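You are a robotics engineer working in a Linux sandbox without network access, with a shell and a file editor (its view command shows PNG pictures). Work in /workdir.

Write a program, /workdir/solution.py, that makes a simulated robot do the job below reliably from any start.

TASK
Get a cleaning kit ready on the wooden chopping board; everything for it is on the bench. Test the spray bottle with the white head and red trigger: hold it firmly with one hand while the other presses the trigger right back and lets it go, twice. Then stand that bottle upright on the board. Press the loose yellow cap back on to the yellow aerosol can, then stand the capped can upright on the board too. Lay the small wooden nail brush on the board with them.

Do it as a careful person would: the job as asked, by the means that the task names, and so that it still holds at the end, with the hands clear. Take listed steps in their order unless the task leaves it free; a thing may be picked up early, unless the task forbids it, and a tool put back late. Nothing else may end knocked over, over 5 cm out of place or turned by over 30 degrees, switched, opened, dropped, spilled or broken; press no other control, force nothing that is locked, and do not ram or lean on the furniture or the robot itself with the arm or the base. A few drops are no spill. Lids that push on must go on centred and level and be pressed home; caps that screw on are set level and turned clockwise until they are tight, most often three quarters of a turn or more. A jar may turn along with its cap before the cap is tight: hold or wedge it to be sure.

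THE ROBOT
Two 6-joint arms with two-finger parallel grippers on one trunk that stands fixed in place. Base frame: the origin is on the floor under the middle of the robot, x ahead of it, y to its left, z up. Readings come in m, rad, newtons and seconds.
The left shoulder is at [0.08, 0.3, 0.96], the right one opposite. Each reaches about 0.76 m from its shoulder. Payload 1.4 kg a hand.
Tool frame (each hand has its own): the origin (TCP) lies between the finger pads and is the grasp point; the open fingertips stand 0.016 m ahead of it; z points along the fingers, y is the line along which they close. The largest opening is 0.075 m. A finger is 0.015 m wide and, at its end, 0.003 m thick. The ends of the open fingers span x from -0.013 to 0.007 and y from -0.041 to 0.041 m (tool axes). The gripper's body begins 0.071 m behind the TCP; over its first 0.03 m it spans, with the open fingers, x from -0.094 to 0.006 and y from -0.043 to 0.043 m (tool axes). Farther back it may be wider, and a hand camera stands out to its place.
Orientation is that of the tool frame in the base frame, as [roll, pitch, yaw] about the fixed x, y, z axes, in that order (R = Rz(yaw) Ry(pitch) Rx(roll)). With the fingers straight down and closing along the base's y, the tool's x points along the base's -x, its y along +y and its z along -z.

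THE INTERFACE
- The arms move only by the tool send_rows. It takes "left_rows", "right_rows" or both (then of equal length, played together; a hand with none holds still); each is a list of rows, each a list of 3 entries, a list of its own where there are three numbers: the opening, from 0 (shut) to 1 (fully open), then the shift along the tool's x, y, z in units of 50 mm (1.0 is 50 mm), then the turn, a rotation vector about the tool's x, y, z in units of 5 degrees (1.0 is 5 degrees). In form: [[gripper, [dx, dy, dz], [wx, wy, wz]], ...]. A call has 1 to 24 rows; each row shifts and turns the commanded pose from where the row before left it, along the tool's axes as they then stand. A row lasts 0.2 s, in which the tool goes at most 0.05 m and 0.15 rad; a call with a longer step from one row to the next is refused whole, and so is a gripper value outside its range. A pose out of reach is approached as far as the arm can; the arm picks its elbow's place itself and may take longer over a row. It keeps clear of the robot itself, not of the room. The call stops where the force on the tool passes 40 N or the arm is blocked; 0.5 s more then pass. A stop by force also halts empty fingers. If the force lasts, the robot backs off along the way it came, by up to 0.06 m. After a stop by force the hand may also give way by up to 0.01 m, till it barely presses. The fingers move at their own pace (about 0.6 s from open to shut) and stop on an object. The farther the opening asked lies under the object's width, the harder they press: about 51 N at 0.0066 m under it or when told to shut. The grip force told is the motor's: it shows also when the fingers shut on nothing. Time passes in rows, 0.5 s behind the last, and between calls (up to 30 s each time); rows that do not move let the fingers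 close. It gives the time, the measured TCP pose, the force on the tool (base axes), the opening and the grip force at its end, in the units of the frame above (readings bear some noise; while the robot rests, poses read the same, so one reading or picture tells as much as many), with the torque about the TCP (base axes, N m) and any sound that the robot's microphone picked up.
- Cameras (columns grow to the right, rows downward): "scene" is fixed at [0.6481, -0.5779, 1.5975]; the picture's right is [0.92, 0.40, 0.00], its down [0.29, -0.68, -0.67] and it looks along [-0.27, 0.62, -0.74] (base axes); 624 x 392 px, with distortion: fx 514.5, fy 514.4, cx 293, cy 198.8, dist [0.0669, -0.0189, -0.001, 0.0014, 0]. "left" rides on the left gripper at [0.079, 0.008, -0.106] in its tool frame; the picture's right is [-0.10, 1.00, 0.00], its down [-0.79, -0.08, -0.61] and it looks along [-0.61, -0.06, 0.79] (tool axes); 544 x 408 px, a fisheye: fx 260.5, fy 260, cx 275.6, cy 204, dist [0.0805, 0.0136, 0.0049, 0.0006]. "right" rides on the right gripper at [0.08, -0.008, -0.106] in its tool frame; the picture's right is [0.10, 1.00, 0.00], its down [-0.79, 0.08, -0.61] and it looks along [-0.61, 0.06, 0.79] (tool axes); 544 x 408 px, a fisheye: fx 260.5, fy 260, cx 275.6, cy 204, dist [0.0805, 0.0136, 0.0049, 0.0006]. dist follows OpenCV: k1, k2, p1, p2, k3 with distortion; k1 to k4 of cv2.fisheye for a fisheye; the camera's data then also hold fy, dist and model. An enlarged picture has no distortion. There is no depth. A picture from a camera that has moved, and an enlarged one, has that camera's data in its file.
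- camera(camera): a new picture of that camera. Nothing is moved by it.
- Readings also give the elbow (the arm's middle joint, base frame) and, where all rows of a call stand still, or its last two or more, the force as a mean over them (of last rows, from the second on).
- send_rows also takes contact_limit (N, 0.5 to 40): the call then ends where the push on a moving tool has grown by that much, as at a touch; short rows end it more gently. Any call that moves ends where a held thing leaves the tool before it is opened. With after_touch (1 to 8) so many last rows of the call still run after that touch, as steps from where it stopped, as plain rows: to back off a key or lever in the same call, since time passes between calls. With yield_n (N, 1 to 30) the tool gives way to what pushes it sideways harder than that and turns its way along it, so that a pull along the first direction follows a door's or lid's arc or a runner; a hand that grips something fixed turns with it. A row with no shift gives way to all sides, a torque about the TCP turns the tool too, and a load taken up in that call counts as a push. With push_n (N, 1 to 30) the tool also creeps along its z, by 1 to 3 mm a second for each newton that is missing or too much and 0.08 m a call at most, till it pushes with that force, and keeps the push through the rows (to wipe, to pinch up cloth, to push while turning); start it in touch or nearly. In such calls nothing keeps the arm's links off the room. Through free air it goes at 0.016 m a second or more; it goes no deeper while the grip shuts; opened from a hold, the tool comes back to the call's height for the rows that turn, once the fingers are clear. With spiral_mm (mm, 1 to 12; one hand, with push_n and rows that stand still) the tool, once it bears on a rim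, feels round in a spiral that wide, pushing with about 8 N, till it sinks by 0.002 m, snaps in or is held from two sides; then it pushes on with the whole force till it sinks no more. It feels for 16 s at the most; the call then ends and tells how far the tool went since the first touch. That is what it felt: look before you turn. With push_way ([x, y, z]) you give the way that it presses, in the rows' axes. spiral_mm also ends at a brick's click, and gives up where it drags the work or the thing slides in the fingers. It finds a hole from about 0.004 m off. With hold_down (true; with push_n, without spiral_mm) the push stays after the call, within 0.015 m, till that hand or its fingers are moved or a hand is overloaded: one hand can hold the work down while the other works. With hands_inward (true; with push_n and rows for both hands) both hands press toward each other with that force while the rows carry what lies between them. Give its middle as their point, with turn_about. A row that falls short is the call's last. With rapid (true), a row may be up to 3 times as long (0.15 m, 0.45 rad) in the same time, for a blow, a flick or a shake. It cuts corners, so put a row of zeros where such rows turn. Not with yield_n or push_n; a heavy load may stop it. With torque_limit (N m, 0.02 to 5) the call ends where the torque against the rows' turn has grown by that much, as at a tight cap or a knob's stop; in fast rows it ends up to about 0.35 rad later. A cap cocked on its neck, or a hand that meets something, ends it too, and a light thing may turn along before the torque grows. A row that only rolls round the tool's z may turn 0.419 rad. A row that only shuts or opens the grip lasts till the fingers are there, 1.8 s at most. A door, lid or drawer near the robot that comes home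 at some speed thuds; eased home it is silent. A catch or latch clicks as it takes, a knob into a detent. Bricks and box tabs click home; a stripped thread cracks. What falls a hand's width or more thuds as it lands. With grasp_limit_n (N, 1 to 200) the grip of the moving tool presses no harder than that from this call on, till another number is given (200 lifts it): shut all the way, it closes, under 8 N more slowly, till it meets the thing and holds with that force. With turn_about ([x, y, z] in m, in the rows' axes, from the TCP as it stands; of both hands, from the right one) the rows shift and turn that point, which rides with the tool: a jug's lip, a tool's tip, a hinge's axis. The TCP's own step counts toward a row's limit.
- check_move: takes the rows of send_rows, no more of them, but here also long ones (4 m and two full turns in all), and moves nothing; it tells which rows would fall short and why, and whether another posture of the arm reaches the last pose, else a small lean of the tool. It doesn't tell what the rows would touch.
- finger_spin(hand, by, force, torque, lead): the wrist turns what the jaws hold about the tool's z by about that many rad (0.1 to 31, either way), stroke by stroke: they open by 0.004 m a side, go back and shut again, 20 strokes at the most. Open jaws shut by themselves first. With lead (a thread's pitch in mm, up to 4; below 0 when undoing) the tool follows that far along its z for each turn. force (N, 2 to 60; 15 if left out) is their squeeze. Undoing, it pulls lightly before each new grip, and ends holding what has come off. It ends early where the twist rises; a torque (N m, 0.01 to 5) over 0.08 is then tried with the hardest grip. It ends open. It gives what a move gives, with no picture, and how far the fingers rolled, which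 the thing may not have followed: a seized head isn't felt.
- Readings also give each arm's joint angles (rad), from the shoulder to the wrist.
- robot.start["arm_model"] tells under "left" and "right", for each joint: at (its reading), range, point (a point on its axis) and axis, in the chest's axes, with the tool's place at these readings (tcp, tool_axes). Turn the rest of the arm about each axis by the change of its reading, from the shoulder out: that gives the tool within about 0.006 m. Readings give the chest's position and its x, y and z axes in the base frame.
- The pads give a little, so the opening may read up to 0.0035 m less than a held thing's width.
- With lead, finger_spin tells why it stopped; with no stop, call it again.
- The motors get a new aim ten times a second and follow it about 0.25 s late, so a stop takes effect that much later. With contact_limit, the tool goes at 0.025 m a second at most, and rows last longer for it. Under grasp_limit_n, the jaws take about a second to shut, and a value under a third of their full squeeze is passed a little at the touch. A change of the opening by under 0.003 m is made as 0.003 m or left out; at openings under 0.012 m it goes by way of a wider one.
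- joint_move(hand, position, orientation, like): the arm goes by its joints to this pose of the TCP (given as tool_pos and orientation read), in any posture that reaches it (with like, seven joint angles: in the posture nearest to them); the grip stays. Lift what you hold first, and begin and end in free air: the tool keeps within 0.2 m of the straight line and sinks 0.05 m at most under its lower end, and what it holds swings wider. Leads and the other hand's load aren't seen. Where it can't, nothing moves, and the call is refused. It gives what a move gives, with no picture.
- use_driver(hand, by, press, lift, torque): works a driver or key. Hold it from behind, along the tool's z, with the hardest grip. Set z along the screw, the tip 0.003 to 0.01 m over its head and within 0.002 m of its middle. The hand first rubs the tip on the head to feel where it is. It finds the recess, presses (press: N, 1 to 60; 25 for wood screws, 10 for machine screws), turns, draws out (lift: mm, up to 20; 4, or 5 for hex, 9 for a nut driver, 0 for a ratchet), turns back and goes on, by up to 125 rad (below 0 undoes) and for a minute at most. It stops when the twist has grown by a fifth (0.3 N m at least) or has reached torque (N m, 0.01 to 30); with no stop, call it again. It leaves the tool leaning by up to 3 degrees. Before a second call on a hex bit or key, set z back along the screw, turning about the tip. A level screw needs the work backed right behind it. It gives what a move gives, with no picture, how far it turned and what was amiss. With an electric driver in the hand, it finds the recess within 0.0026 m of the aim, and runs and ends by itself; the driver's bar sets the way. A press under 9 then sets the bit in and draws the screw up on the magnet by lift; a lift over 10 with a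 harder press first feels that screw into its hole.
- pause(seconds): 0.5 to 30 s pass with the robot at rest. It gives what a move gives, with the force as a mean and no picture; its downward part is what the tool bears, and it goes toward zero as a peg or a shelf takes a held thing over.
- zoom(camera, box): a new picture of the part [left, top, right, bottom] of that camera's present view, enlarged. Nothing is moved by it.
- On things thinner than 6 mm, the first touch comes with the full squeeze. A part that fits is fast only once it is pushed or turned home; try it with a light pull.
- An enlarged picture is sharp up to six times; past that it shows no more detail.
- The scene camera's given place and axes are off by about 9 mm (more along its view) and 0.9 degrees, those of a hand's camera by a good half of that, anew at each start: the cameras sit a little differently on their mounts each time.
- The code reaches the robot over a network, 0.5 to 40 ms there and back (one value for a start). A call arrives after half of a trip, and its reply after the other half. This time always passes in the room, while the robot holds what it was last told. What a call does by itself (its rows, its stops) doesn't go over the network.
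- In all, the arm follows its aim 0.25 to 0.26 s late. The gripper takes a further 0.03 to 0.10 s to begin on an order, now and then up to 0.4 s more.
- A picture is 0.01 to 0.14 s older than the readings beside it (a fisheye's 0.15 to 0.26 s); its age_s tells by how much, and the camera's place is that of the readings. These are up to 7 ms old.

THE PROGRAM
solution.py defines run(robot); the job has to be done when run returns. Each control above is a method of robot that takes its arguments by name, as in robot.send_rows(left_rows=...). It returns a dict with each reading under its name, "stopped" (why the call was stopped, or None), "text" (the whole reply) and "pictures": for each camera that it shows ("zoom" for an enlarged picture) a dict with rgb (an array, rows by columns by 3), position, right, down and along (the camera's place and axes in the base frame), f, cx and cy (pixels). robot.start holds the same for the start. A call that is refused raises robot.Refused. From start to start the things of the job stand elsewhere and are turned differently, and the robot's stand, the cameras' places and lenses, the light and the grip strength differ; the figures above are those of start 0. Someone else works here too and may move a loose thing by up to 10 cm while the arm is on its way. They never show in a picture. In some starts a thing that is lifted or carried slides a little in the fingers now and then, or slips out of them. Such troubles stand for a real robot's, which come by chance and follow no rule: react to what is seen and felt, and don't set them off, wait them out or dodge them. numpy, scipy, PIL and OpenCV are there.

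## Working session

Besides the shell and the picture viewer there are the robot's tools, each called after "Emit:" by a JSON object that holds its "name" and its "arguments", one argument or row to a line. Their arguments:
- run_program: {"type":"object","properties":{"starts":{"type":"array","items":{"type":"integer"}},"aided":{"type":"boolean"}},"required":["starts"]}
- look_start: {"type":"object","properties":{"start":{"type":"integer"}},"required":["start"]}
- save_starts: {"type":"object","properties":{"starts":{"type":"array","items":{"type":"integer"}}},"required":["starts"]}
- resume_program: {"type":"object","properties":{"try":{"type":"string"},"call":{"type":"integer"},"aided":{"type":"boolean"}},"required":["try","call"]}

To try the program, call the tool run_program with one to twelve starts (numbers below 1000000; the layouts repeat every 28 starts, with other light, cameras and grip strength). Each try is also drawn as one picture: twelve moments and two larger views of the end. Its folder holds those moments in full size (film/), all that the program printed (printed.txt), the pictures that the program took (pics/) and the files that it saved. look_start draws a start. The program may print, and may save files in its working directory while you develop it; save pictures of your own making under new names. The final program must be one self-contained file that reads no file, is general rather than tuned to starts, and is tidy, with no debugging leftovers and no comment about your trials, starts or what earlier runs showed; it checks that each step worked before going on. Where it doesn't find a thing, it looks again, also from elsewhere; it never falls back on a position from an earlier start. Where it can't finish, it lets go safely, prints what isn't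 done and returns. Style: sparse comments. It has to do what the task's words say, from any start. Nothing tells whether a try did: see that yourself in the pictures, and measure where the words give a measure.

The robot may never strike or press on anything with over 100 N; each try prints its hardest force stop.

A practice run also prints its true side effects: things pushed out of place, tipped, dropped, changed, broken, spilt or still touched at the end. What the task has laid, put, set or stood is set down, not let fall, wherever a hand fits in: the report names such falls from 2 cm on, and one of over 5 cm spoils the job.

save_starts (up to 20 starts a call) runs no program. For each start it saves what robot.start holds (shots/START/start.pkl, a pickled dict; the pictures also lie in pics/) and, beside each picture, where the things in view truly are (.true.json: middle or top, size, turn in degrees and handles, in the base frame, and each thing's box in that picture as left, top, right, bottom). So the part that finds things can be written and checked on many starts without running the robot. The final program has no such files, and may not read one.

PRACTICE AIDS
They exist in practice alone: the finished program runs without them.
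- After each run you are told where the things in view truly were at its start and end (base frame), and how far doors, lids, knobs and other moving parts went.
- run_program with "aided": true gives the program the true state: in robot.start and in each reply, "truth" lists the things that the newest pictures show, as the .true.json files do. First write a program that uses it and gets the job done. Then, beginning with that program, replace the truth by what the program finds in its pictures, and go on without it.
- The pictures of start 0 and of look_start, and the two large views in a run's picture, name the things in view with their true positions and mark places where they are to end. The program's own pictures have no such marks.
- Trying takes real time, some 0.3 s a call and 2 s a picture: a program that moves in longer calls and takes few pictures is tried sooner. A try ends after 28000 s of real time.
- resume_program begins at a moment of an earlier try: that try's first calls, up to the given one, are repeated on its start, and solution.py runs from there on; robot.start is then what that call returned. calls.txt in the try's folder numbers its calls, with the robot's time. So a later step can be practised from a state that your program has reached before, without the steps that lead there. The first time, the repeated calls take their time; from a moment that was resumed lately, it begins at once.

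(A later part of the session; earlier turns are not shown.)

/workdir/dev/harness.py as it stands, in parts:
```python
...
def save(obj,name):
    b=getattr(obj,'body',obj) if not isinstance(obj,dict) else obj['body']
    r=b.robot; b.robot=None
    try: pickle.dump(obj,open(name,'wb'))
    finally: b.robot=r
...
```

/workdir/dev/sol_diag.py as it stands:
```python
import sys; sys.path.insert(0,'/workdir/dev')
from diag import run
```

Emit:
{"name": "run_program", "arguments": {
  "starts": [112,113,114,115,116,117,118,119,120,121]
}}

```text
start 112: the program ran to its end; ended at 256 s after 271 calls; force stops 0; side effects: none; picture: runs/025_start112/film.png
truly, at the start (base frame, m): citrus spray bottle middle [0.624, -0.13, 0.95], turned -5.0 degrees; citrus spray trigger middle [0.608, -0.129, 1.048], turned to -0.0 degrees (shut 0.0, open 19.0); board top [0.593, 0.097, 0.872], turned 166.0 degrees; wood polish can middle [0.502, -0.104, 0.96], turned -162.0 degrees; nail brush middle [0.573, 0.32, 0.867], turned 149.0 degrees; can cap middle [0.532, -0.203, 0.87], turned -95.0 degrees; wooden board middle [0.593, 0.097, 0.861], turned 166.0 degrees; wood polish button middle [0.502, -0.104, 1.078], slid to -0.0 (shut 0.0, open 0.003); wooden spoon middle [0.576, -0.528, 0.858], turned -95.0 degrees; bench left drawer middle [0.699, 0.34, 0.725], slid to 0.0 (shut 0.0, open 0.32); spray head middle [0.635, -0.131, 0.98], turned -5.0 degrees; bench middle drawer middle [0.663, -0.108, 0.725], slid to 0.0 (shut 0.0, open 0.32); bench right drawer middle [0.627, -0.557, 0.725], slid to 0.0 (shut 0.0, open 0.32); lot card middle [0.783, -0.379, 0.85], turned -106.0 degrees
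truly, at the end (base frame, m): citrus spray bottle middle [0.666, 0.105, 0.972], turned 37.0 degrees; citrus spray trigger middle [0.653, 0.096, 1.07], turned to -0.0 degrees (shut 0.0, open 19.0); board top [0.593, 0.097, 0.872], turned 166.0 degrees; wood polish can middle [0.583, 0.06, 0.982], turned -147.0 degrees; nail brush middle [0.538, 0.136, 0.889], turned 133.0 degrees; can cap middle [0.583, 0.06, 1.096], turned -66.0 degrees; spray head middle [0.675, 0.112, 1.002], turned 37.0 degrees; wooden board middle [0.593, 0.097, 0.861], turned 166.0 degrees
truly, parts that move: citrus spray trigger turns from 0 (shut) to 19 (open) degrees: -0 at the start, -0 to 19 on the way, -0 at the end; wood polish button slides from 0 (shut) to 3 (open) mm: -0 at the start, -0 to -0 on the way, -0 at the end; bench left drawer slides from 0 (shut) to 320 (open) mm: 0 at the start, 0 to 0 on the way, 0 at the end; bench middle drawer slides from 0 (shut) to 320 (open) mm: 0 at the start, 0 to 0 on the way, 0 at the end; bench right drawer slides from 0 (shut) to 320 (open) mm: 0 at the start, 0 to 0 on the way, 0 at the end
The cleaning kit is ready on the board.

start 113: the program ran to its end; ended at 265 s after 278 calls; force stops 0; side effects: none; picture: runs/025_start113/film.png
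truly, at the start (base frame, m): citrus spray bottle middle [0.587, -0.136, 0.954], turned 3.0 degrees; citrus spray trigger middle [0.571, -0.136, 1.052], turned to -0.0 degrees (shut 0.0, open 19.0); board top [0.539, 0.155, 0.877], turned 90.0 degrees; wood polish can middle [0.524, -0.065, 0.964], turned -177.0 degrees; nail brush middle [0.504, 0.383, 0.872], turned 163.0 degrees; can cap middle [0.505, -0.219, 0.875], turned -87.0 degrees; wooden board middle [0.539, 0.155, 0.866], turned 90.0 degrees; bench left drawer middle [0.603, 0.34, 0.73], slid to 0.0 (shut 0.0, open 0.32); wooden spoon middle [0.589, -0.536, 0.862], turned -87.0 degrees; spray head middle [0.599, -0.135, 0.984], turned 3.0 degrees; wood polish button middle [0.524, -0.065, 1.083], slid to -0.0 (shut 0.0, open 0.003); bench middle drawer middle [0.623, -0.109, 0.73], slid to 0.0 (shut 0.0, open 0.32); lot card middle [0.776, -0.363, 0.855], turned -98.0 degrees; bench right drawer middle [0.643, -0.559, 0.73], slid to 0.0 (shut 0.0, open 0.32); dinner plate middle [0.785, 0.223, 0.867], turned -87.0 degrees
truly, at the end (base frame, m): citrus spray bottle middle [0.567, 0.087, 0.976], turned 57.0 degrees; citrus spray trigger middle [0.558, 0.073, 1.074], turned to -0.0 degrees (shut 0.0, open 19.0); board top [0.539, 0.155, 0.877], turned 90.0 degrees; wood polish can middle [0.5, 0.116, 0.986], turned -180.0 degrees; nail brush middle [0.541, 0.24, 0.894], turned 176.0 degrees; can cap middle [0.5, 0.116, 1.1], turned -74.0 degrees; spray head middle [0.573, 0.096, 1.006], turned 57.0 degrees; wooden board middle [0.539, 0.155, 0.866], turned 90.0 degrees
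truly, parts that move: citrus spray trigger turns from 0 (shut) to 19 (open) degrees: -0 at the start, -0 to 19 on the way, -0 at the end; bench left drawer slides from 0 (shut) to 320 (open) mm: 0 at the start, 0 to 0 on the way, 0 at the end; wood polish button slides from 0 (shut) to 3 (open) mm: -0 at the start, -0 to -0 on the way, -0 at the end; bench middle drawer slides from 0 (shut) to 320 (open) mm: 0 at the start, 0 to 0 on the way, 0 at the end; bench right drawer slides from 0 (shut) to 320 (open) mm: 0 at the start, 0 to 0 on the way, 0 at the end; spray starch button slides from 0 (shut) to 3 (open) mm: -0 at the start, -0 to -0 on the way, -0 at the end
The cleaning kit is ready on the board.

start 114: the program ran to its end; ended at 270 s after 287 calls; force stops 0; side effects: none; picture: runs/025_start114/film.png
truly, at the start (base frame, m): citrus spray bottle middle [0.554, -0.168, 0.968], turned -7.0 degrees; citrus spray trigger middle [0.538, -0.167, 1.066], turned to -0.0 degrees (shut 0.0, open 19.0); board top [0.548, 0.091, 0.891], turned 173.0 degrees; wood polish can middle [0.429, -0.093, 0.978], turned 165.0 degrees; nail brush middle [0.622, 0.236, 0.886], turned -26.0 degrees; can cap middle [0.459, -0.238, 0.889], turned -97.0 degrees; wooden board middle [0.548, 0.091, 0.88], turned 173.0 degrees; bench left drawer middle [0.645, 0.299, 0.744], slid to 0.0 (shut 0.0, open 0.32); wood polish button middle [0.429, -0.093, 1.097], slid to -0.0 (shut 0.0, open 0.003); wooden spoon middle [0.492, -0.564, 0.876], turned -97.0 degrees; bench middle drawer middle [0.593, -0.148, 0.744], slid to 0.0 (shut 0.0, open 0.32); spray head middle [0.565, -0.17, 0.998], turned -7.0 degrees; bench right drawer middle [0.542, -0.595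, 0.744], slid to 0.0 (shut 0.0, open 0.32); lot card middle [0.705, -0.422, 0.869], turned -108.0 degrees; dinner plate middle [0.806, 0.155, 0.881], turned -97.0 degrees
truly, at the end (base frame, m): citrus spray bottle middle [0.617, 0.109, 0.99], turned 43.0 degrees; citrus spray trigger middle [0.605, 0.098, 1.088], turned to -0.0 degrees (shut 0.0, open 19.0); board top [0.548, 0.091, 0.891], turned 173.0 degrees; wood polish can middle [0.541, 0.053, 1.0], turned 179.0 degrees; nail brush middle [0.491, 0.151, 0.908], turned -12.0 degrees; can cap middle [0.541, 0.053, 1.114], turned -61.0 degrees; spray head middle [0.625, 0.117, 1.02], turned 43.0 degrees; wooden board middle [0.548, 0.091, 0.88], turned 173.0 degrees
truly, parts that move: citrus spray trigger turns from 0 (shut) to 19 (open) degrees: -0 at the start, -0 to 19 on the way, -0 at the end; bench left drawer slides from 0 (shut) to 320 (open) mm: 0 at the start, 0 to 0 on the way, 0 at the end; wood polish button slides from 0 (shut) to 3 (open) mm: -0 at the start, -0 to -0 on the way, -0 at the end; bench middle drawer slides from 0 (shut) to 320 (open) mm: 0 at the start, 0 to 0 on the way, 0 at the end; bench right drawer slides from 0 (shut) to 320 (open) mm: 0 at the start, 0 to 0 on the way, 0 at the end; spray starch button slides from 0 (shut) to 3 (open) mm: -0 at the start, -0 to -0 on the way, -0 at the end
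The cleaning kit is ready on the board.

start 115: the program ran to its end; ended at 249 s after 269 calls; force stops 0; side effects: none; picture: runs/025_start115/film.png
truly, at the start (base frame, m): citrus spray bottle middle [0.636, -0.142, 0.95], turned 5.0 degrees; citrus spray trigger middle [0.62, -0.144, 1.048], turned to -0.0 degrees (shut 0.0, open 19.0); board top [0.555, 0.078, 0.873], turned -97.0 degrees; wood polish can middle [0.53, -0.136, 0.96], turned 135.0 degrees; nail brush middle [0.58, 0.283, 0.867], turned 166.0 degrees; can cap middle [0.558, -0.23, 0.87], turned -85.0 degrees; wooden board middle [0.555, 0.078, 0.862], turned -97.0 degrees; bench left drawer middle [0.631, 0.334, 0.726], slid to 0.0 (shut 0.0, open 0.32); wood polish button middle [0.53, -0.136, 1.078], slid to -0.0 (shut 0.0, open 0.003); spray head middle [0.648, -0.141, 0.98], turned 5.0 degrees; wooden spoon middle [0.656, -0.542, 0.858], turned -85.0 degrees; bench middle drawer middle [0.671, -0.114, 0.726], slid to 0.0 (shut 0.0, open 0.32); dinner plate middle [0.818, 0.225, 0.863], turned -85.0 degrees; bench right drawer middle [0.711, -0.562, 0.726], slid to 0.0 (shut 0.0, open 0.32); lot card middle [0.835, -0.361, 0.851], turned -96.0 degrees
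truly, at the end (base frame, m): citrus spray bottle middle [0.585, 0.063, 0.972], turned 64.0 degrees; citrus spray trigger middle [0.578, 0.049, 1.07], turned to -0.0 degrees (shut 0.0, open 19.0); board top [0.555, 0.078, 0.872], turned -97.0 degrees; wood polish can middle [0.503, 0.005, 0.982], turned 164.0 degrees; nail brush middle [0.535, 0.162, 0.889], turned 143.0 degrees; can cap middle [0.503, 0.005, 1.096], turned -43.0 degrees; spray head middle [0.59, 0.074, 1.002], turned 64.0 degrees; wooden board middle [0.555, 0.078, 0.861], turned -97.0 degrees
truly, parts that move: citrus spray trigger turns from 0 (shut) to 19 (open) degrees: -0 at the start, -0 to 19 on the way, -0 at the end; bench left drawer slides from 0 (shut) to 320 (open) mm: 0 at the start, 0 to 0 on the way, 0 at the end; wood polish button slides from 0 (shut) to 3 (open) mm: -0 at the start, -0 to -0 on the way, -0 at the end; bench middle drawer slides from 0 (shut) to 320 (open) mm: 0 at the start, 0 to 0 on the way, 0 at the end; bench right drawer slides from 0 (shut) to 320 (open) mm: 0 at the start, 0 to 0 on the way, 0 at the end
The cleaning kit is ready on the board.

start 116: the program ran to its end; ended at 271 s after 287 calls; force stops 0; side effects: none; picture: runs/025_start116/film.png
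truly, at the start (base frame, m): citrus spray bottle middle [0.579, -0.135, 0.954], turned 0.0 degrees; citrus spray trigger middle [0.563, -0.135, 1.052], turned to -0.0 degrees (shut 0.0, open 19.0); board top [0.551, 0.115, 0.877], turned -90.0 degrees; wood polish can middle [0.478, -0.104, 0.964], turned -109.0 degrees; nail brush middle [0.534, 0.395, 0.872], turned 6.0 degrees; can cap middle [0.493, -0.215, 0.875], turned -90.0 degrees; wooden board middle [0.551, 0.115, 0.866], turned -90.0 degrees; bench left drawer middle [0.612, 0.341, 0.73], slid to 0.0 (shut 0.0, open 0.32); wood polish button middle [0.478, -0.104, 1.083], slid to -0.0 (shut 0.0, open 0.003); wooden spoon middle [0.566, -0.535, 0.862], turned -90.0 degrees; spray head middle [0.591, -0.135, 0.984], turned 0.0 degrees; bench middle drawer middle [0.616, -0.109, 0.73], slid to 0.0 (shut 0.0, open 0.32); lot card middle [0.76, -0.368, 0.855], turned -101.0 degrees; bench right drawer middle [0.62, -0.559, 0.73], slid to 0.0 (shut 0.0, open 0.32); dinner plate middle [0.79, 0.217, 0.867], turned -90.0 degrees
truly, at the end (base frame, m): citrus spray bottle middle [0.569, 0.096, 0.976], turned -13.0 degrees; citrus spray trigger middle [0.554, 0.1, 1.074], turned to -0.0 degrees (shut 0.0, open 19.0); board top [0.551, 0.115, 0.877], turned -90.0 degrees; wood polish can middle [0.507, 0.033, 0.986], turned -91.0 degrees; nail brush middle [0.549, 0.207, 0.894], turned -4.0 degrees; can cap middle [0.507, 0.033, 1.1], turned -57.0 degrees; spray head middle [0.581, 0.094, 1.006], turned -13.0 degrees; wooden board middle [0.551, 0.115, 0.866], turned -90.0 degrees
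truly, parts that move: citrus spray trigger turns from 0 (shut) to 19 (open) degrees: -0 at the start, -0 to 19 on the way, -0 at the end; bench left drawer slides from 0 (shut) to 320 (open) mm: 0 at the start, 0 to 0 on the way, 0 at the end; wood polish button slides from 0 (shut) to 3 (open) mm: -0 at the start, -0 to -0 on the way, -0 at the end; bench middle drawer slides from 0 (shut) to 320 (open) mm: 0 at the start, 0 to 0 on the way, 0 at the end; bench right drawer slides from 0 (shut) to 320 (open) mm: 0 at the start, 0 to 0 on the way, 0 at the end; spray starch button slides from 0 (shut) to 3 (open) mm: -0 at the start, -0 to -0 on the way, -0 at the end
The cleaning kit is ready on the board.

start 117: the program ran to its end; ended at 258 s after 275 calls; force stops 0; side effects: none; picture: runs/025_start117/film.png
truly, at the start (base frame, m): citrus spray bottle middle [0.587, -0.114, 0.951], turned 5.0 degrees; citrus spray trigger middle [0.571, -0.116, 1.049], turned to -0.0 degrees (shut 0.0, open 19.0); board top [0.515, 0.14, 0.874], turned 73.0 degrees; wood polish can middle [0.459, -0.081, 0.961], turned 164.0 degrees; nail brush middle [0.556, 0.385, 0.868], turned -70.0 degrees; can cap middle [0.508, -0.201, 0.871], turned -85.0 degrees; wooden board middle [0.515, 0.14, 0.863], turned 73.0 degrees; bench left drawer middle [0.585, 0.362, 0.727], slid to 0.0 (shut 0.0, open 0.32); wood polish button middle [0.459, -0.081, 1.079], slid to -0.0 (shut 0.0, open 0.003); wooden spoon middle [0.603, -0.514, 0.859], turned -85.0 degrees; spray head middle [0.598, -0.113, 0.981], turned 5.0 degrees; bench middle drawer middle [0.622, -0.086, 0.727], slid to 0.0 (shut 0.0, open 0.32); dinner plate middle [0.772, 0.252, 0.864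], turned -85.0 degrees; bench right drawer middle [0.658, -0.535, 0.727], slid to 0.0 (shut 0.0, open 0.32); lot card middle [0.784, -0.334, 0.852], turned -96.0 degrees
truly, at the end (base frame, m): citrus spray bottle middle [0.538, 0.09, 0.973], turned 60.0 degrees; citrus spray trigger middle [0.53, 0.076, 1.071], turned to -0.0 degrees (shut 0.0, open 19.0); board top [0.515, 0.14, 0.873], turned 73.0 degrees; wood polish can middle [0.452, 0.077, 0.983], turned 175.0 degrees; nail brush middle [0.551, 0.222, 0.89], turned -15.0 degrees; can cap middle [0.452, 0.077, 1.097], turned -58.0 degrees; spray head middle [0.544, 0.1, 1.003], turned 60.0 degrees; wooden board middle [0.515, 0.14, 0.862], turned 73.0 degrees
truly, parts that move: citrus spray trigger turns from 0 (shut) to 19 (open) degrees: -0 at the start, -0 to 19 on the way, -0 at the end; bench left drawer slides from 0 (shut) to 320 (open) mm: 0 at the start, 0 to 0 on the way, 0 at the end; wood polish button slides from 0 (shut) to 3 (open) mm: -0 at the start, -0 to -0 on the way, -0 at the end; bench middle drawer slides from 0 (shut) to 320 (open) mm: 0 at the start, 0 to 0 on the way, 0 at the end; bench right drawer slides from 0 (shut) to 320 (open) mm: 0 at the start, 0 to 0 on the way, 0 at the end
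The cleaning kit is ready on the board.

start 118: the program ran to its end; ended at 310 s after 325 calls; force stops 0; side effects: none; picture: runs/025_start118/film.png
truly, at the start (base frame, m): citrus spray bottle middle [0.617, -0.156, 0.961], turned -3.0 degrees; citrus spray trigger middle [0.601, -0.155, 1.059], turned to -0.0 degrees (shut 0.0, open 19.0); board top [0.579, 0.144, 0.883], turned -113.0 degrees; wood polish can middle [0.491, -0.075, 0.971], turned -6.0 degrees; nail brush middle [0.547, 0.387, 0.878], turned -49.0 degrees; can cap middle [0.527, -0.231, 0.881], turned -93.0 degrees; wooden board middle [0.579, 0.144, 0.872], turned -113.0 degrees; wood polish button middle [0.491, -0.075, 1.089], slid to -0.0 (shut 0.0, open 0.003); bench left drawer middle [0.68, 0.316, 0.736], slid to 0.0 (shut 0.0, open 0.32); wooden spoon middle [0.579, -0.555, 0.869], turned -93.0 degrees; spray head middle [0.629, -0.157, 0.991], turned -3.0 degrees; bench middle drawer middle [0.655, -0.133, 0.736], slid to 0.0 (shut 0.0, open 0.32); bench right drawer middle [0.631, -0.582, 0.736], slid to 0.0 (shut 0.0, open 0.32); lot card middle [0.783, -0.4, 0.862], turned -104.0 degrees
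truly, at the end (base frame, m): citrus spray bottle middle [0.525, 0.123, 0.983], turned 45.0 degrees; citrus spray trigger middle [0.514, 0.111, 1.081], turned to -0.0 degrees (shut 0.0, open 19.0); board top [0.579, 0.144, 0.883], turned -113.0 degrees; wood polish can middle [0.583, 0.049, 0.993], turned 30.0 degrees; nail brush middle [0.601, 0.231, 0.9], turned -27.0 degrees; spray head middle [0.533, 0.131, 1.013], turned 45.0 degrees; can cap middle [0.583, 0.049, 1.107], turned -40.0 degrees; wooden board middle [0.579, 0.144, 0.872], turned -113.0 degrees
truly, parts that move: citrus spray trigger turns from 0 (shut) to 19 (open) degrees: -0 at the start, -0 to 19 on the way, -0 at the end; wood polish button slides from 0 (shut) to 3 (open) mm: -0 at the start, -0 to -0 on the way, -0 at the end; bench left drawer slides from 0 (shut) to 320 (open) mm: 0 at the start, 0 to 0 on the way, 0 at the end; bench middle drawer slides from 0 (shut) to 320 (open) mm: 0 at the start, 0 to 0 on the way, 0 at the end; bench right drawer slides from 0 (shut) to 320 (open) mm: 0 at the start, 0 to 0 on the way, 0 at the end
Trying again: the nail brush isn't seen well.
Trying again: the nail brush isn't seen well.
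The cleaning kit is ready on the board.

start 119: the program ran to its end; ended at 262 s after 276 calls; force stops 0; side effects: none; picture: runs/025_start119/film.png
truly, at the start (base frame, m): citrus spray bottle middle [0.633, -0.179, 0.953], turned 0.0 degrees; citrus spray trigger middle [0.617, -0.179, 1.051], turned to -0.0 degrees (shut 0.0, open 19.0); board top [0.606, 0.071, 0.875], turned -90.0 degrees; wood polish can middle [0.506, -0.168, 0.963], turned 150.0 degrees; nail brush middle [0.634, 0.283, 0.87], turned -55.0 degrees; can cap middle [0.547, -0.259, 0.873], turned -90.0 degrees; wood polish button middle [0.506, -0.168, 1.081], slid to -0.0 (shut 0.0, open 0.003); wooden board middle [0.606, 0.071, 0.864], turned -90.0 degrees; bench left drawer middle [0.669, 0.296, 0.728], slid to 0.0 (shut 0.0, open 0.32); spray head middle [0.645, -0.179, 0.983], turned 0.0 degrees; bench middle drawer middle [0.67, -0.154, 0.728], slid to 0.0 (shut 0.0, open 0.32); wooden spoon middle [0.618, -0.579, 0.861], turned -90.0 degrees; lot card middle [0.813, -0.413, 0.853], turned -101.0 degrees; bench right drawer middle [0.672, -0.604, 0.728], slid to 0.0 (shut 0.0, open 0.32)
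truly, at the end (base frame, m): citrus spray bottle middle [0.625, 0.061, 0.975], turned 17.0 degrees; citrus spray trigger middle [0.61, 0.056, 1.073], turned to -0.0 degrees (shut 0.0, open 19.0); board top [0.606, 0.071, 0.875], turned -90.0 degrees; wood polish can middle [0.559, -0.009, 0.985], turned 163.0 degrees; nail brush middle [0.582, 0.156, 0.892], turned -23.0 degrees; can cap middle [0.559, -0.009, 1.099], turned -68.0 degrees; spray head middle [0.636, 0.064, 1.005], turned 17.0 degrees; wooden board middle [0.606, 0.071, 0.864], turned -90.0 degrees
truly, parts that move: citrus spray trigger turns from 0 (shut) to 19 (open) degrees: -0 at the start, -0 to 19 on the way, -0 at the end; wood polish button slides from 0 (shut) to 3 (open) mm: -0 at the start, -0 to -0 on the way, -0 at the end; bench left drawer slides from 0 (shut) to 320 (open) mm: 0 at the start, 0 to 0 on the way, 0 at the end; bench middle drawer slides from 0 (shut) to 320 (open) mm: 0 at the start, 0 to 0 on the way, 0 at the end; bench right drawer slides from 0 (shut) to 320 (open) mm: 0 at the start, 0 to 0 on the way, 0 at the end
The cleaning kit is ready on the board.

start 120: the program ran to its end; ended at 342 s after 376 calls; force stops 0; side effects: none; picture: runs/025_start120/film.png
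truly, at the start (base frame, m): citrus spray bottle middle [0.614, -0.146, 0.954], turned 1.0 degrees; citrus spray trigger middle [0.598, -0.147, 1.052], turned to -0.0 degrees (shut 0.0, open 19.0); board top [0.57, 0.134, 0.877], turned -83.0 degrees; wood polish can middle [0.559, -0.067, 0.964], turned 164.0 degrees; nail brush middle [0.563, 0.335, 0.872], turned 3.0 degrees; can cap middle [0.53, -0.228, 0.875], turned -89.0 degrees; wooden board middle [0.57, 0.134, 0.866], turned -83.0 degrees; bench left drawer middle [0.639, 0.33, 0.73], slid to 0.0 (shut 0.0, open 0.32); wooden spoon middle [0.607, -0.546, 0.862], turned -89.0 degrees; spray head middle [0.625, -0.146, 0.984], turned 1.0 degrees; wood polish button middle [0.559, -0.067, 1.083], slid to -0.0 (shut 0.0, open 0.003); bench middle drawer middle [0.65, -0.12, 0.73], slid to 0.0 (shut 0.0, open 0.32); bench right drawer middle [0.661, -0.57, 0.73], slid to 0.0 (shut 0.0, open 0.32); lot card middle [0.798, -0.377, 0.855], turned -100.0 degrees; dinner plate middle [0.819, 0.209, 0.867], turned -89.0 degrees
truly, at the end (base frame, m): citrus spray bottle middle [0.588, 0.118, 0.976], turned 16.0 degrees; citrus spray trigger middle [0.573, 0.114, 1.074], turned to -0.0 degrees (shut 0.0, open 19.0); board top [0.57, 0.134, 0.877], turned -83.0 degrees; wood polish can middle [0.535, 0.047, 0.986], turned -153.0 degrees; nail brush middle [0.546, 0.194, 0.894], turned 9.0 degrees; can cap middle [0.535, 0.047, 1.1], turned -49.0 degrees; spray head middle [0.599, 0.121, 1.006], turned 16.0 degrees; wooden board middle [0.57, 0.134, 0.866], turned -83.0 degrees
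truly, parts that move: citrus spray trigger turns from 0 (shut) to 19 (open) degrees: -0 at the start, -0 to 19 on the way, -0 at the end; bench left drawer slides from 0 (shut) to 320 (open) mm: 0 at the start, 0 to 0 on the way, 0 at the end; wood polish button slides from 0 (shut) to 3 (open) mm: -0 at the start, -0 to -0 on the way, -0 at the end; bench middle drawer slides from 0 (shut) to 320 (open) mm: 0 at the start, 0 to 0 on the way, 0 at the end; bench right drawer slides from 0 (shut) to 320 (open) mm: 0 at the start, 0 to 0 on the way, 0 at the end; spray starch button slides from 0 (shut) to 3 (open) mm: -0 at the start, -0 to -0 on the way, -0 at the end
Trying again: the can has moved.
Trying again: the nail brush slipped out of the fingers.
Trying again: the nail brush isn't seen well.
Trying again: the nail brush isn't seen well.
Trying again: the nail brush isn't seen well.
The cleaning kit is ready on the board.

start 121: the program ran to its end; ended at 264 s after 250 calls; force stops 0; side effects: citrus spray tipped; picture: runs/025_start121/film.png
truly, at the start (base frame, m): citrus spray bottle middle [0.575, -0.144, 0.966], turned 4.0 degrees; citrus spray trigger middle [0.559, -0.145, 1.064], turned to -0.0 degrees (shut 0.0, open 19.0); board top [0.524, 0.069, 0.889], turned -85.0 degrees; wood polish can middle [0.479, -0.12, 0.976], turned 110.0 degrees; nail brush middle [0.447, 0.278, 0.884], turned 165.0 degrees; can cap middle [0.494, -0.229, 0.887], turned -86.0 degrees; bench left drawer middle [0.58, 0.333, 0.742], slid to 0.0 (shut 0.0, open 0.32); wooden board middle [0.524, 0.069, 0.878], turned -85.0 degrees; wood polish button middle [0.479, -0.12, 1.095], slid to -0.0 (shut 0.0, open 0.003); bench middle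 drawer middle [0.61, -0.116, 0.742], slid to 0.0 (shut 0.0, open 0.32); wooden spoon middle [0.586, -0.544, 0.874], turned -86.0 degrees; spray head middle [0.587, -0.143, 0.996], turned 4.0 degrees; lot card middle [0.769, -0.366, 0.867], turned -97.0 degrees; dinner plate middle [0.765, 0.22, 0.879], turned -86.0 degrees; bench right drawer middle [0.64, -0.565, 0.742], slid to 0.0 (shut 0.0, open 0.32)
truly, at the end (base frame, m): citrus spray bottle middle [0.649, 0.023, 0.901], turned 14.0 degrees; citrus spray trigger middle [0.611, 0.115, 0.907], turned to -0.0 degrees (shut 0.0, open 19.0); board top [0.523, 0.069, 0.889], turned -85.0 degrees; wood polish can middle [0.492, -0.415, 0.976], turned 71.0 degrees; nail brush middle [0.447, 0.278, 0.884], turned 165.0 degrees; wood polish button middle [0.493, -0.414, 1.095], slid to -0.0 (shut 0.0, open 0.003); can cap middle [0.494, -0.229, 0.887], turned -86.0 degrees; wooden board middle [0.523, 0.069, 0.878], turned -85.0 degrees; spray head middle [0.652, 0.055, 0.896], turned 14.0 degrees; bench left drawer middle [0.58, 0.333, 0.742], slid to 0.0 (shut 0.0, open 0.32); wooden spoon middle [0.586, -0.544, 0.874], turned -86.0 degrees
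truly, parts that move: citrus spray trigger turns from 0 (shut) to 19 (open) degrees: -0 at the start, -0 to -0 on the way, -0 at the end; bench left drawer slides from 0 (shut) to 320 (open) mm: 0 at the start, 0 to 0 on the way, 0 at the end; wood polish button slides from 0 (shut) to 3 (open) mm: -0 at the start, -0 to -0 on the way, -0 at the end; bench middle drawer slides from 0 (shut) to 320 (open) mm: 0 at the start, 0 to 0 on the way, 0 at the end; bench right drawer slides from 0 (shut) to 320 (open) mm: 0 at the start, 0 to 0 on the way, 0 at the end
Trying again: the spray bottle slipped out of the fingers.
Trying again: the spray bottle can't be found.
Trying again: the spray bottle can't be found.
Trying again: the spray bottle can't be found.
Trying again: the spray bottle can't be found.
Trying again: the spray bottle can't be found.
Trying again: the spray bottle can't be found.
Stopped because the spray bottle can't be found. Not done: test the spray bottle; stand the bottle on the board; press the cap on to the can; stand the can on the board; lay the nail brush on the board; check the kit with the hands clear.
```

View /workdir/runs/025_start121/film.png

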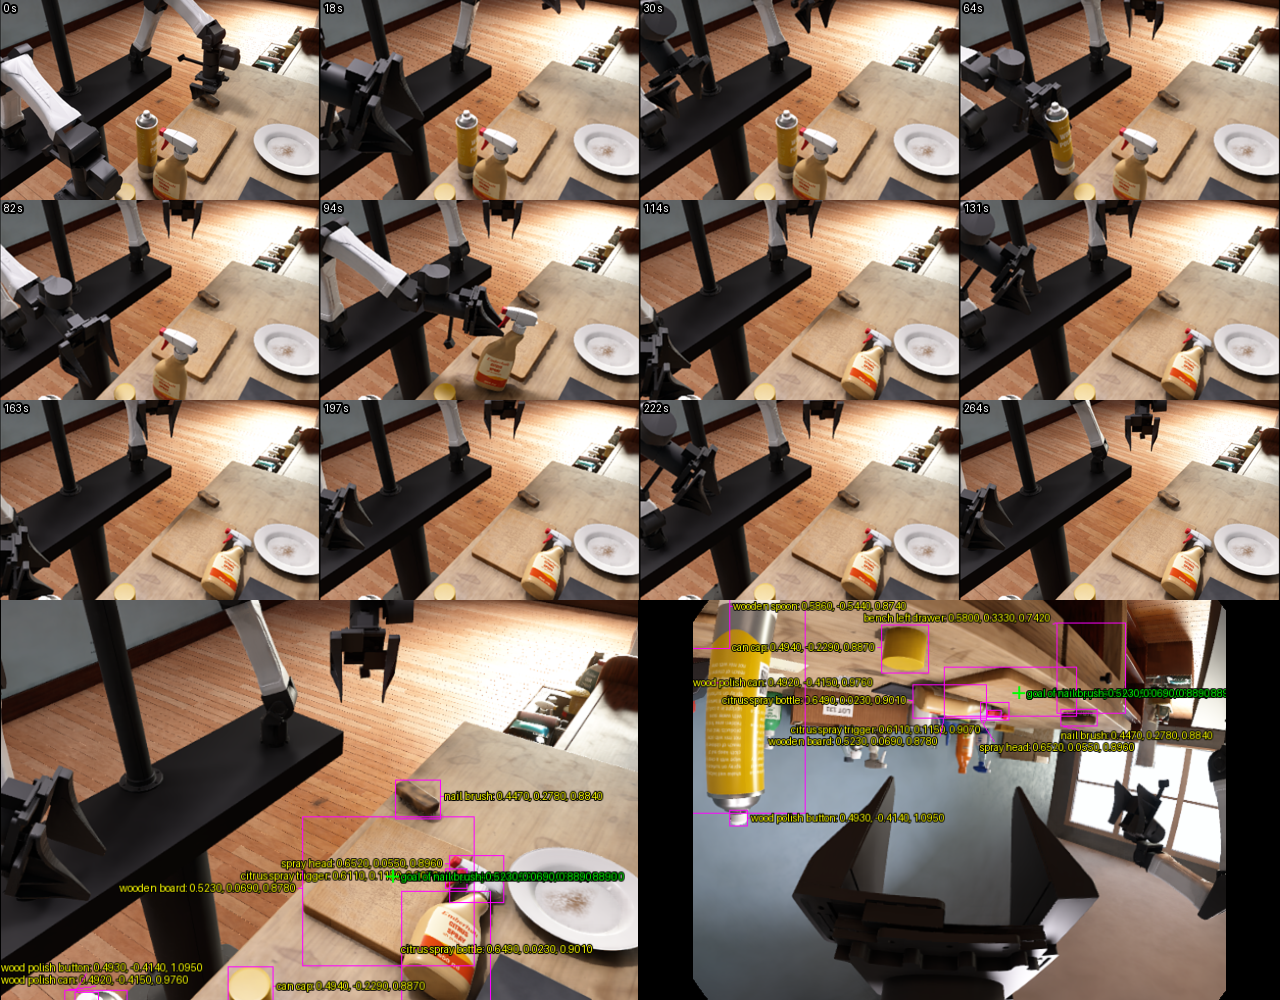

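```bash
cd /workdir && ls runs/025_start121 runs/025_start121/film && ls runs/025_start121/pics | head -150 | tr '\n' ' ' && cut -c1-260 runs/025_start121/calls.txt | sed -n 85,135p
```

```text
runs/025_start121:
calls.txt
film
film.png
pics
printed.txt
solution.py

runs/025_start121/film:
00_0s.png
01_18s.png
02_30s.png
03_64s.png
04_82s.png
05_94s.png
06_114s.png
07_131s.png
08_163s.png
09_197s.png
10_222s.png
11_264s.png
000_left.json 000_left.png 000_right.json 000_right.png 000_scene.json 000_scene.png 002_left.json 002_left.png 003_right.json 003_right.png 006_left.json 006_left.png 007_right.json 007_right.png 009_left.json 009_left.png 010_right.json 010_right.png 013_left.json 013_left.png 014_right.json 014_right.png 016_left.json 016_left.png 017_right.json 017_right.png 020_left.json 020_left.png 021_right.json 021_right.png 023_left.json 023_left.png 024_right.json 024_right.png 027_left.json 027_left.png 028_right.json 028_right.png 030_left.json 030_left.png 031_right.json 031_right.png 033_left.json 033_left.png 034_right.json 034_right.png 037_left.json 037_left.png 038_right.json 038_right.png 042_left.json 042_left.png 043_right.json 043_right.png 045_left.json 045_left.png 046_right.json 046_right.png 047_zoom.json 047_zoom.png 050_right.json 050_right.png 054_left.json 054_left.png 055_right.json 055_right.png 056_zoom.json 056_zoom.png 059_left.json 059_left.png 060_right.json 060_right.png 061_zoom.json 061_zoom.png 063_left.json 063_left.png 064_right.json 064_right.png 065_zoom.json 065_zoom.png 068_left.json 068_left.png 069_right.json 069_right.png 070_zoom.json 070_zoom.png 077_left.json 077_left.png 078_right.json 078_right.png 079_zoom.json 079_zoom.png 083_left.json 083_left.png 084_right.json 084_right.png 086_left.json 086_left.png 087_right.json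 087_right.png 088_zoom.json 088_zoom.png 090_right.json 090_right.png 095_left.json 095_left.png 096_right.json 096_right.png 097_zoom.json 097_zoom.png 106_left.json 106_left.png 107_right.json 107_right.png 108_zoom.json 108_zoom.png 109_zoom.json 109_zoom.png 113_left.json 113_left.png 114_right.json 114_right.png 115_zoom.json 115_zoom.png 116_zoom.json 116_zoom.png 119_left.json 119_left.png 120_right.json 120_right.png 121_zoom.json 121_zoom.png 122_zoom.json 122_zoom.png 126_left.json 126_left.png 127_right.json 127_right.png 128_zoom.json 128_zoom.png 129_zoom.json 129_zoom.png 132_left.json 132_left.png 133_right.json 133_right.png 134_zoom.json 134_zoom.png 135_zoom.json 135_zoom.png 85 91.6 s zoom
86 94.3 s send_rows
87 95.4 s send_rows
88 97.2 s send_rows
89 99.3 s send_rows
90 100.5 s send_rows
91 103.2 s send_rows
92 103.2 s camera
93 103.3 s camera
94 103.4 s zoom
95 103.4 s zoom
96 106.3 s send_rows
97 108.3 s send_rows
98 108.3 s camera
99 108.4 s camera
100 108.5 s zoom
101 108.5 s zoom
102 114.5 s send_rows
103 114.5 s camera
104 114.6 s camera
105 114.7 s zoom
106 114.7 s zoom
107 119.4 s send_rows
108 121.2 s send_rows
109 121.2 s camera
110 121.2 s camera
111 121.3 s zoom
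112 121.4 s zoom
113 125.2 s send_rows
114 127.1 s send_rows
115 127.2 s camera
116 127.2 s camera
117 127.3 s zoom
118 127.4 s zoom
119 130.6 s send_rows
120 132.5 s send_rows
121 132.5 s camera
122 132.6 s camera
123 132.7 s zoom
124 132.7 s zoom
125 138.6 s send_rows
126 138.6 s camera
127 138.7 s camera
128 138.8 s zoom
129 138.8 s zoom
130 143.3 s send_rows
131 145.1 s send_rows
132 145.1 s camera
133 145.2 s camera
134 145.3 s zoom
135 145.3 s zoom
```

```bash
cd /workdir && sed -n 70,92p runs/025_start121/calls.txt | tr '\n' ';'; python3 - <<'E'
from PIL import Image
d='runs/025_start121/'
fs=['pics/090_right.png','pics/096_right.png','pics/097_zoom.png','film/05_94s.png','film/06_114s.png','pics/095_left.png']
W=Image.new('RGB',(1560,840))
for i,f in enumerate(fs):
    im=Image.open(d+f).convert('RGB'); im.thumbnail((520,420)); W.paste(im,((i%3)*520,(i//3)*420))
W.save('tmp/m0.png')
E
cat dev/slips.py; cat dev/harness.py
```

```text
70 79.8 s send_rows;71 81.8 s send_rows;72 81.8 s camera;73 81.9 s camera;74 84.0 s send_rows;75 84.0 s camera;76 84.1 s camera;77 84.2 s zoom;78 86.6 s send_rows;79 86.6 s camera;80 88.9 s send_rows;81 90.1 s send_rows;82 91.4 s send_rows;83 91.4 s camera;84 91.5 s camera;85 91.6 s zoom;86 94.3 s send_rows;87 95.4 s send_rows;88 97.2 s send_rows;89 99.3 s send_rows;90 100.5 s send_rows;91 103.2 s send_rows;92 103.2 s camera;# finds moves of held things relative to the hand, from the truth in the logs
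import sys,pickle,numpy as np,os
from scipy.spatial.transform import Rotation as Ro
W={'wood polish can':.055,'citrus spray bottle':.053,'can cap':.056,'nail brush':.035}
tot={}
for d in sys.argv[1:]:
    if not os.path.exists(d+'/log.pkl'): continue
    log=pickle.load(open(d+'/log.pkl','rb')); T={}; held={}; out=[]
    for n,k,a,r in log:
        seen={t['name']:t for t in r.get('truth',[])}; T.update(seen)
        if k=='send_rows': R=r
        if n<34: continue
        for h in('left','right'):
            p=np.array(R[h+'_tool_pos']); M=Ro.from_euler('xyz',R[h+'_orientation']).as_matrix(); w=R[h+'_gripper_width']
            if k=='send_rows' and h+'_rows' in a:
                o=a[h+'_rows'][-1][0]
                if o>0: held.pop(h,None)
                elif 'grasp_limit_n' in a and w>.02 and 'click' not in r['text']:
                    nm={15:'can cap',30:'citrus spray bottle'}.get(a['grasp_limit_n'],'nail brush' if w<.045 else 'wood polish can')
                    if nm in T: held[h]=[nm,(T[nm]['centre']-p)@M,T[nm]['centre'][2],r['t']]; tot[nm]=tot.get(nm,0)+1
            if h in held:
                nm,rel,z0,t0=held[h]
                if nm in seen or w<.01:
                    e=((T[nm]['centre']-p)@M-rel)@M.T
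                    if np.linalg.norm(e)>.007 or w<.01:
                        out.append(f"{nm[-6:]}@{n} +{R['t']-t0:.0f}s {(e*1e3).round().astype(int)} w{w*1e3:.0f} h{1e3*(T[nm]['centre'][2]-z0):.0f} tilt{T[nm].get('tilt')}"); held[h][1]=(T[nm]['centre']-p)@M
                        if w<.01: held.pop(h)
    if out: print(d[5:],' | '.join(out[:4]))
print(tot)
import sys,pickle,time,io,traceback,contextlib,numpy as np
np.set_printoptions(precision=4,suppress=True,linewidth=200)
class Rec:
    def __init__(s,robot,n=0): s.r=robot; s.n=n; s.start=robot.start; s.Refused=robot.Refused; s.truth={}; s.log=[]; s.note(robot.start); s.t=0
    def note(s,r):
        for t in r.get('truth',[]): s.truth[t['name']]=t
    def __getattr__(s,n):
        if n.startswith('__'): raise AttributeError(n)
        def f(**k):
            s.n+=1; r=getattr(s.r,n)(**k); s.note(r); s.t=r.get('t',s.t)
            s.log.append((s.n,n,k,{a:b for a,b in r.items() if a!='pictures'}))
            if n not in('camera','zoom'):
                extra=[l for l in r['text'].split('\n') if not l.startswith(('t:','left_','right_','chest')) and 'allow a turn' not in l and 'stops so' not in l]
                if extra: print('   !!',s.n,extra)
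            return r
        return f
def save(obj,name):
    b=getattr(obj,'body',obj) if not isinstance(obj,dict) else obj['body']
    r=b.robot; b.robot=None
    try: pickle.dump(obj,open(name,'wb'))
    finally: b.robot=r
def wrap(fn):
    def run(robot):
        r=Rec(robot); t=time.time()
        with open('out.txt','w',buffering=1) as f, contextlib.redirect_stdout(f):
            try: fn(r)
            except Exception: traceback.print_exc(file=f); print('EXC',file=sys.__stdout__)
            print('real',round(time.time()-t))
        pickle.dump(r.log,open('log.pkl','wb'))
        print(open('out.txt').read()[-150:])
    return run
```

View /workdir/tmp/m0.png

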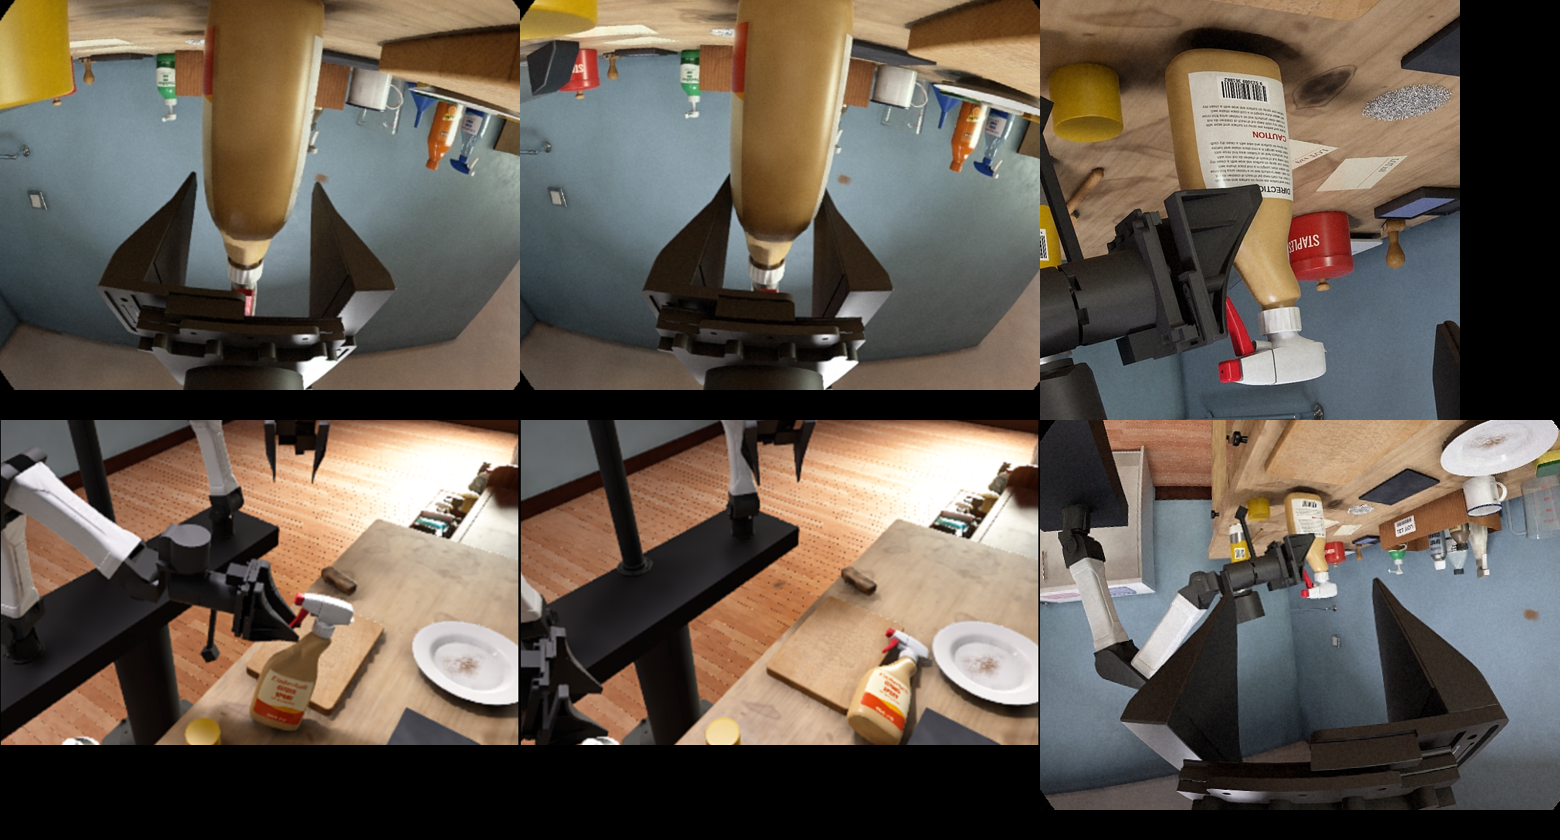

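```bash
cd /workdir && cp solution.py data/solution_v1.py && cp dev/sol_diag.py solution.py && dev/py -c "import main"
```

```text
(no output)
```

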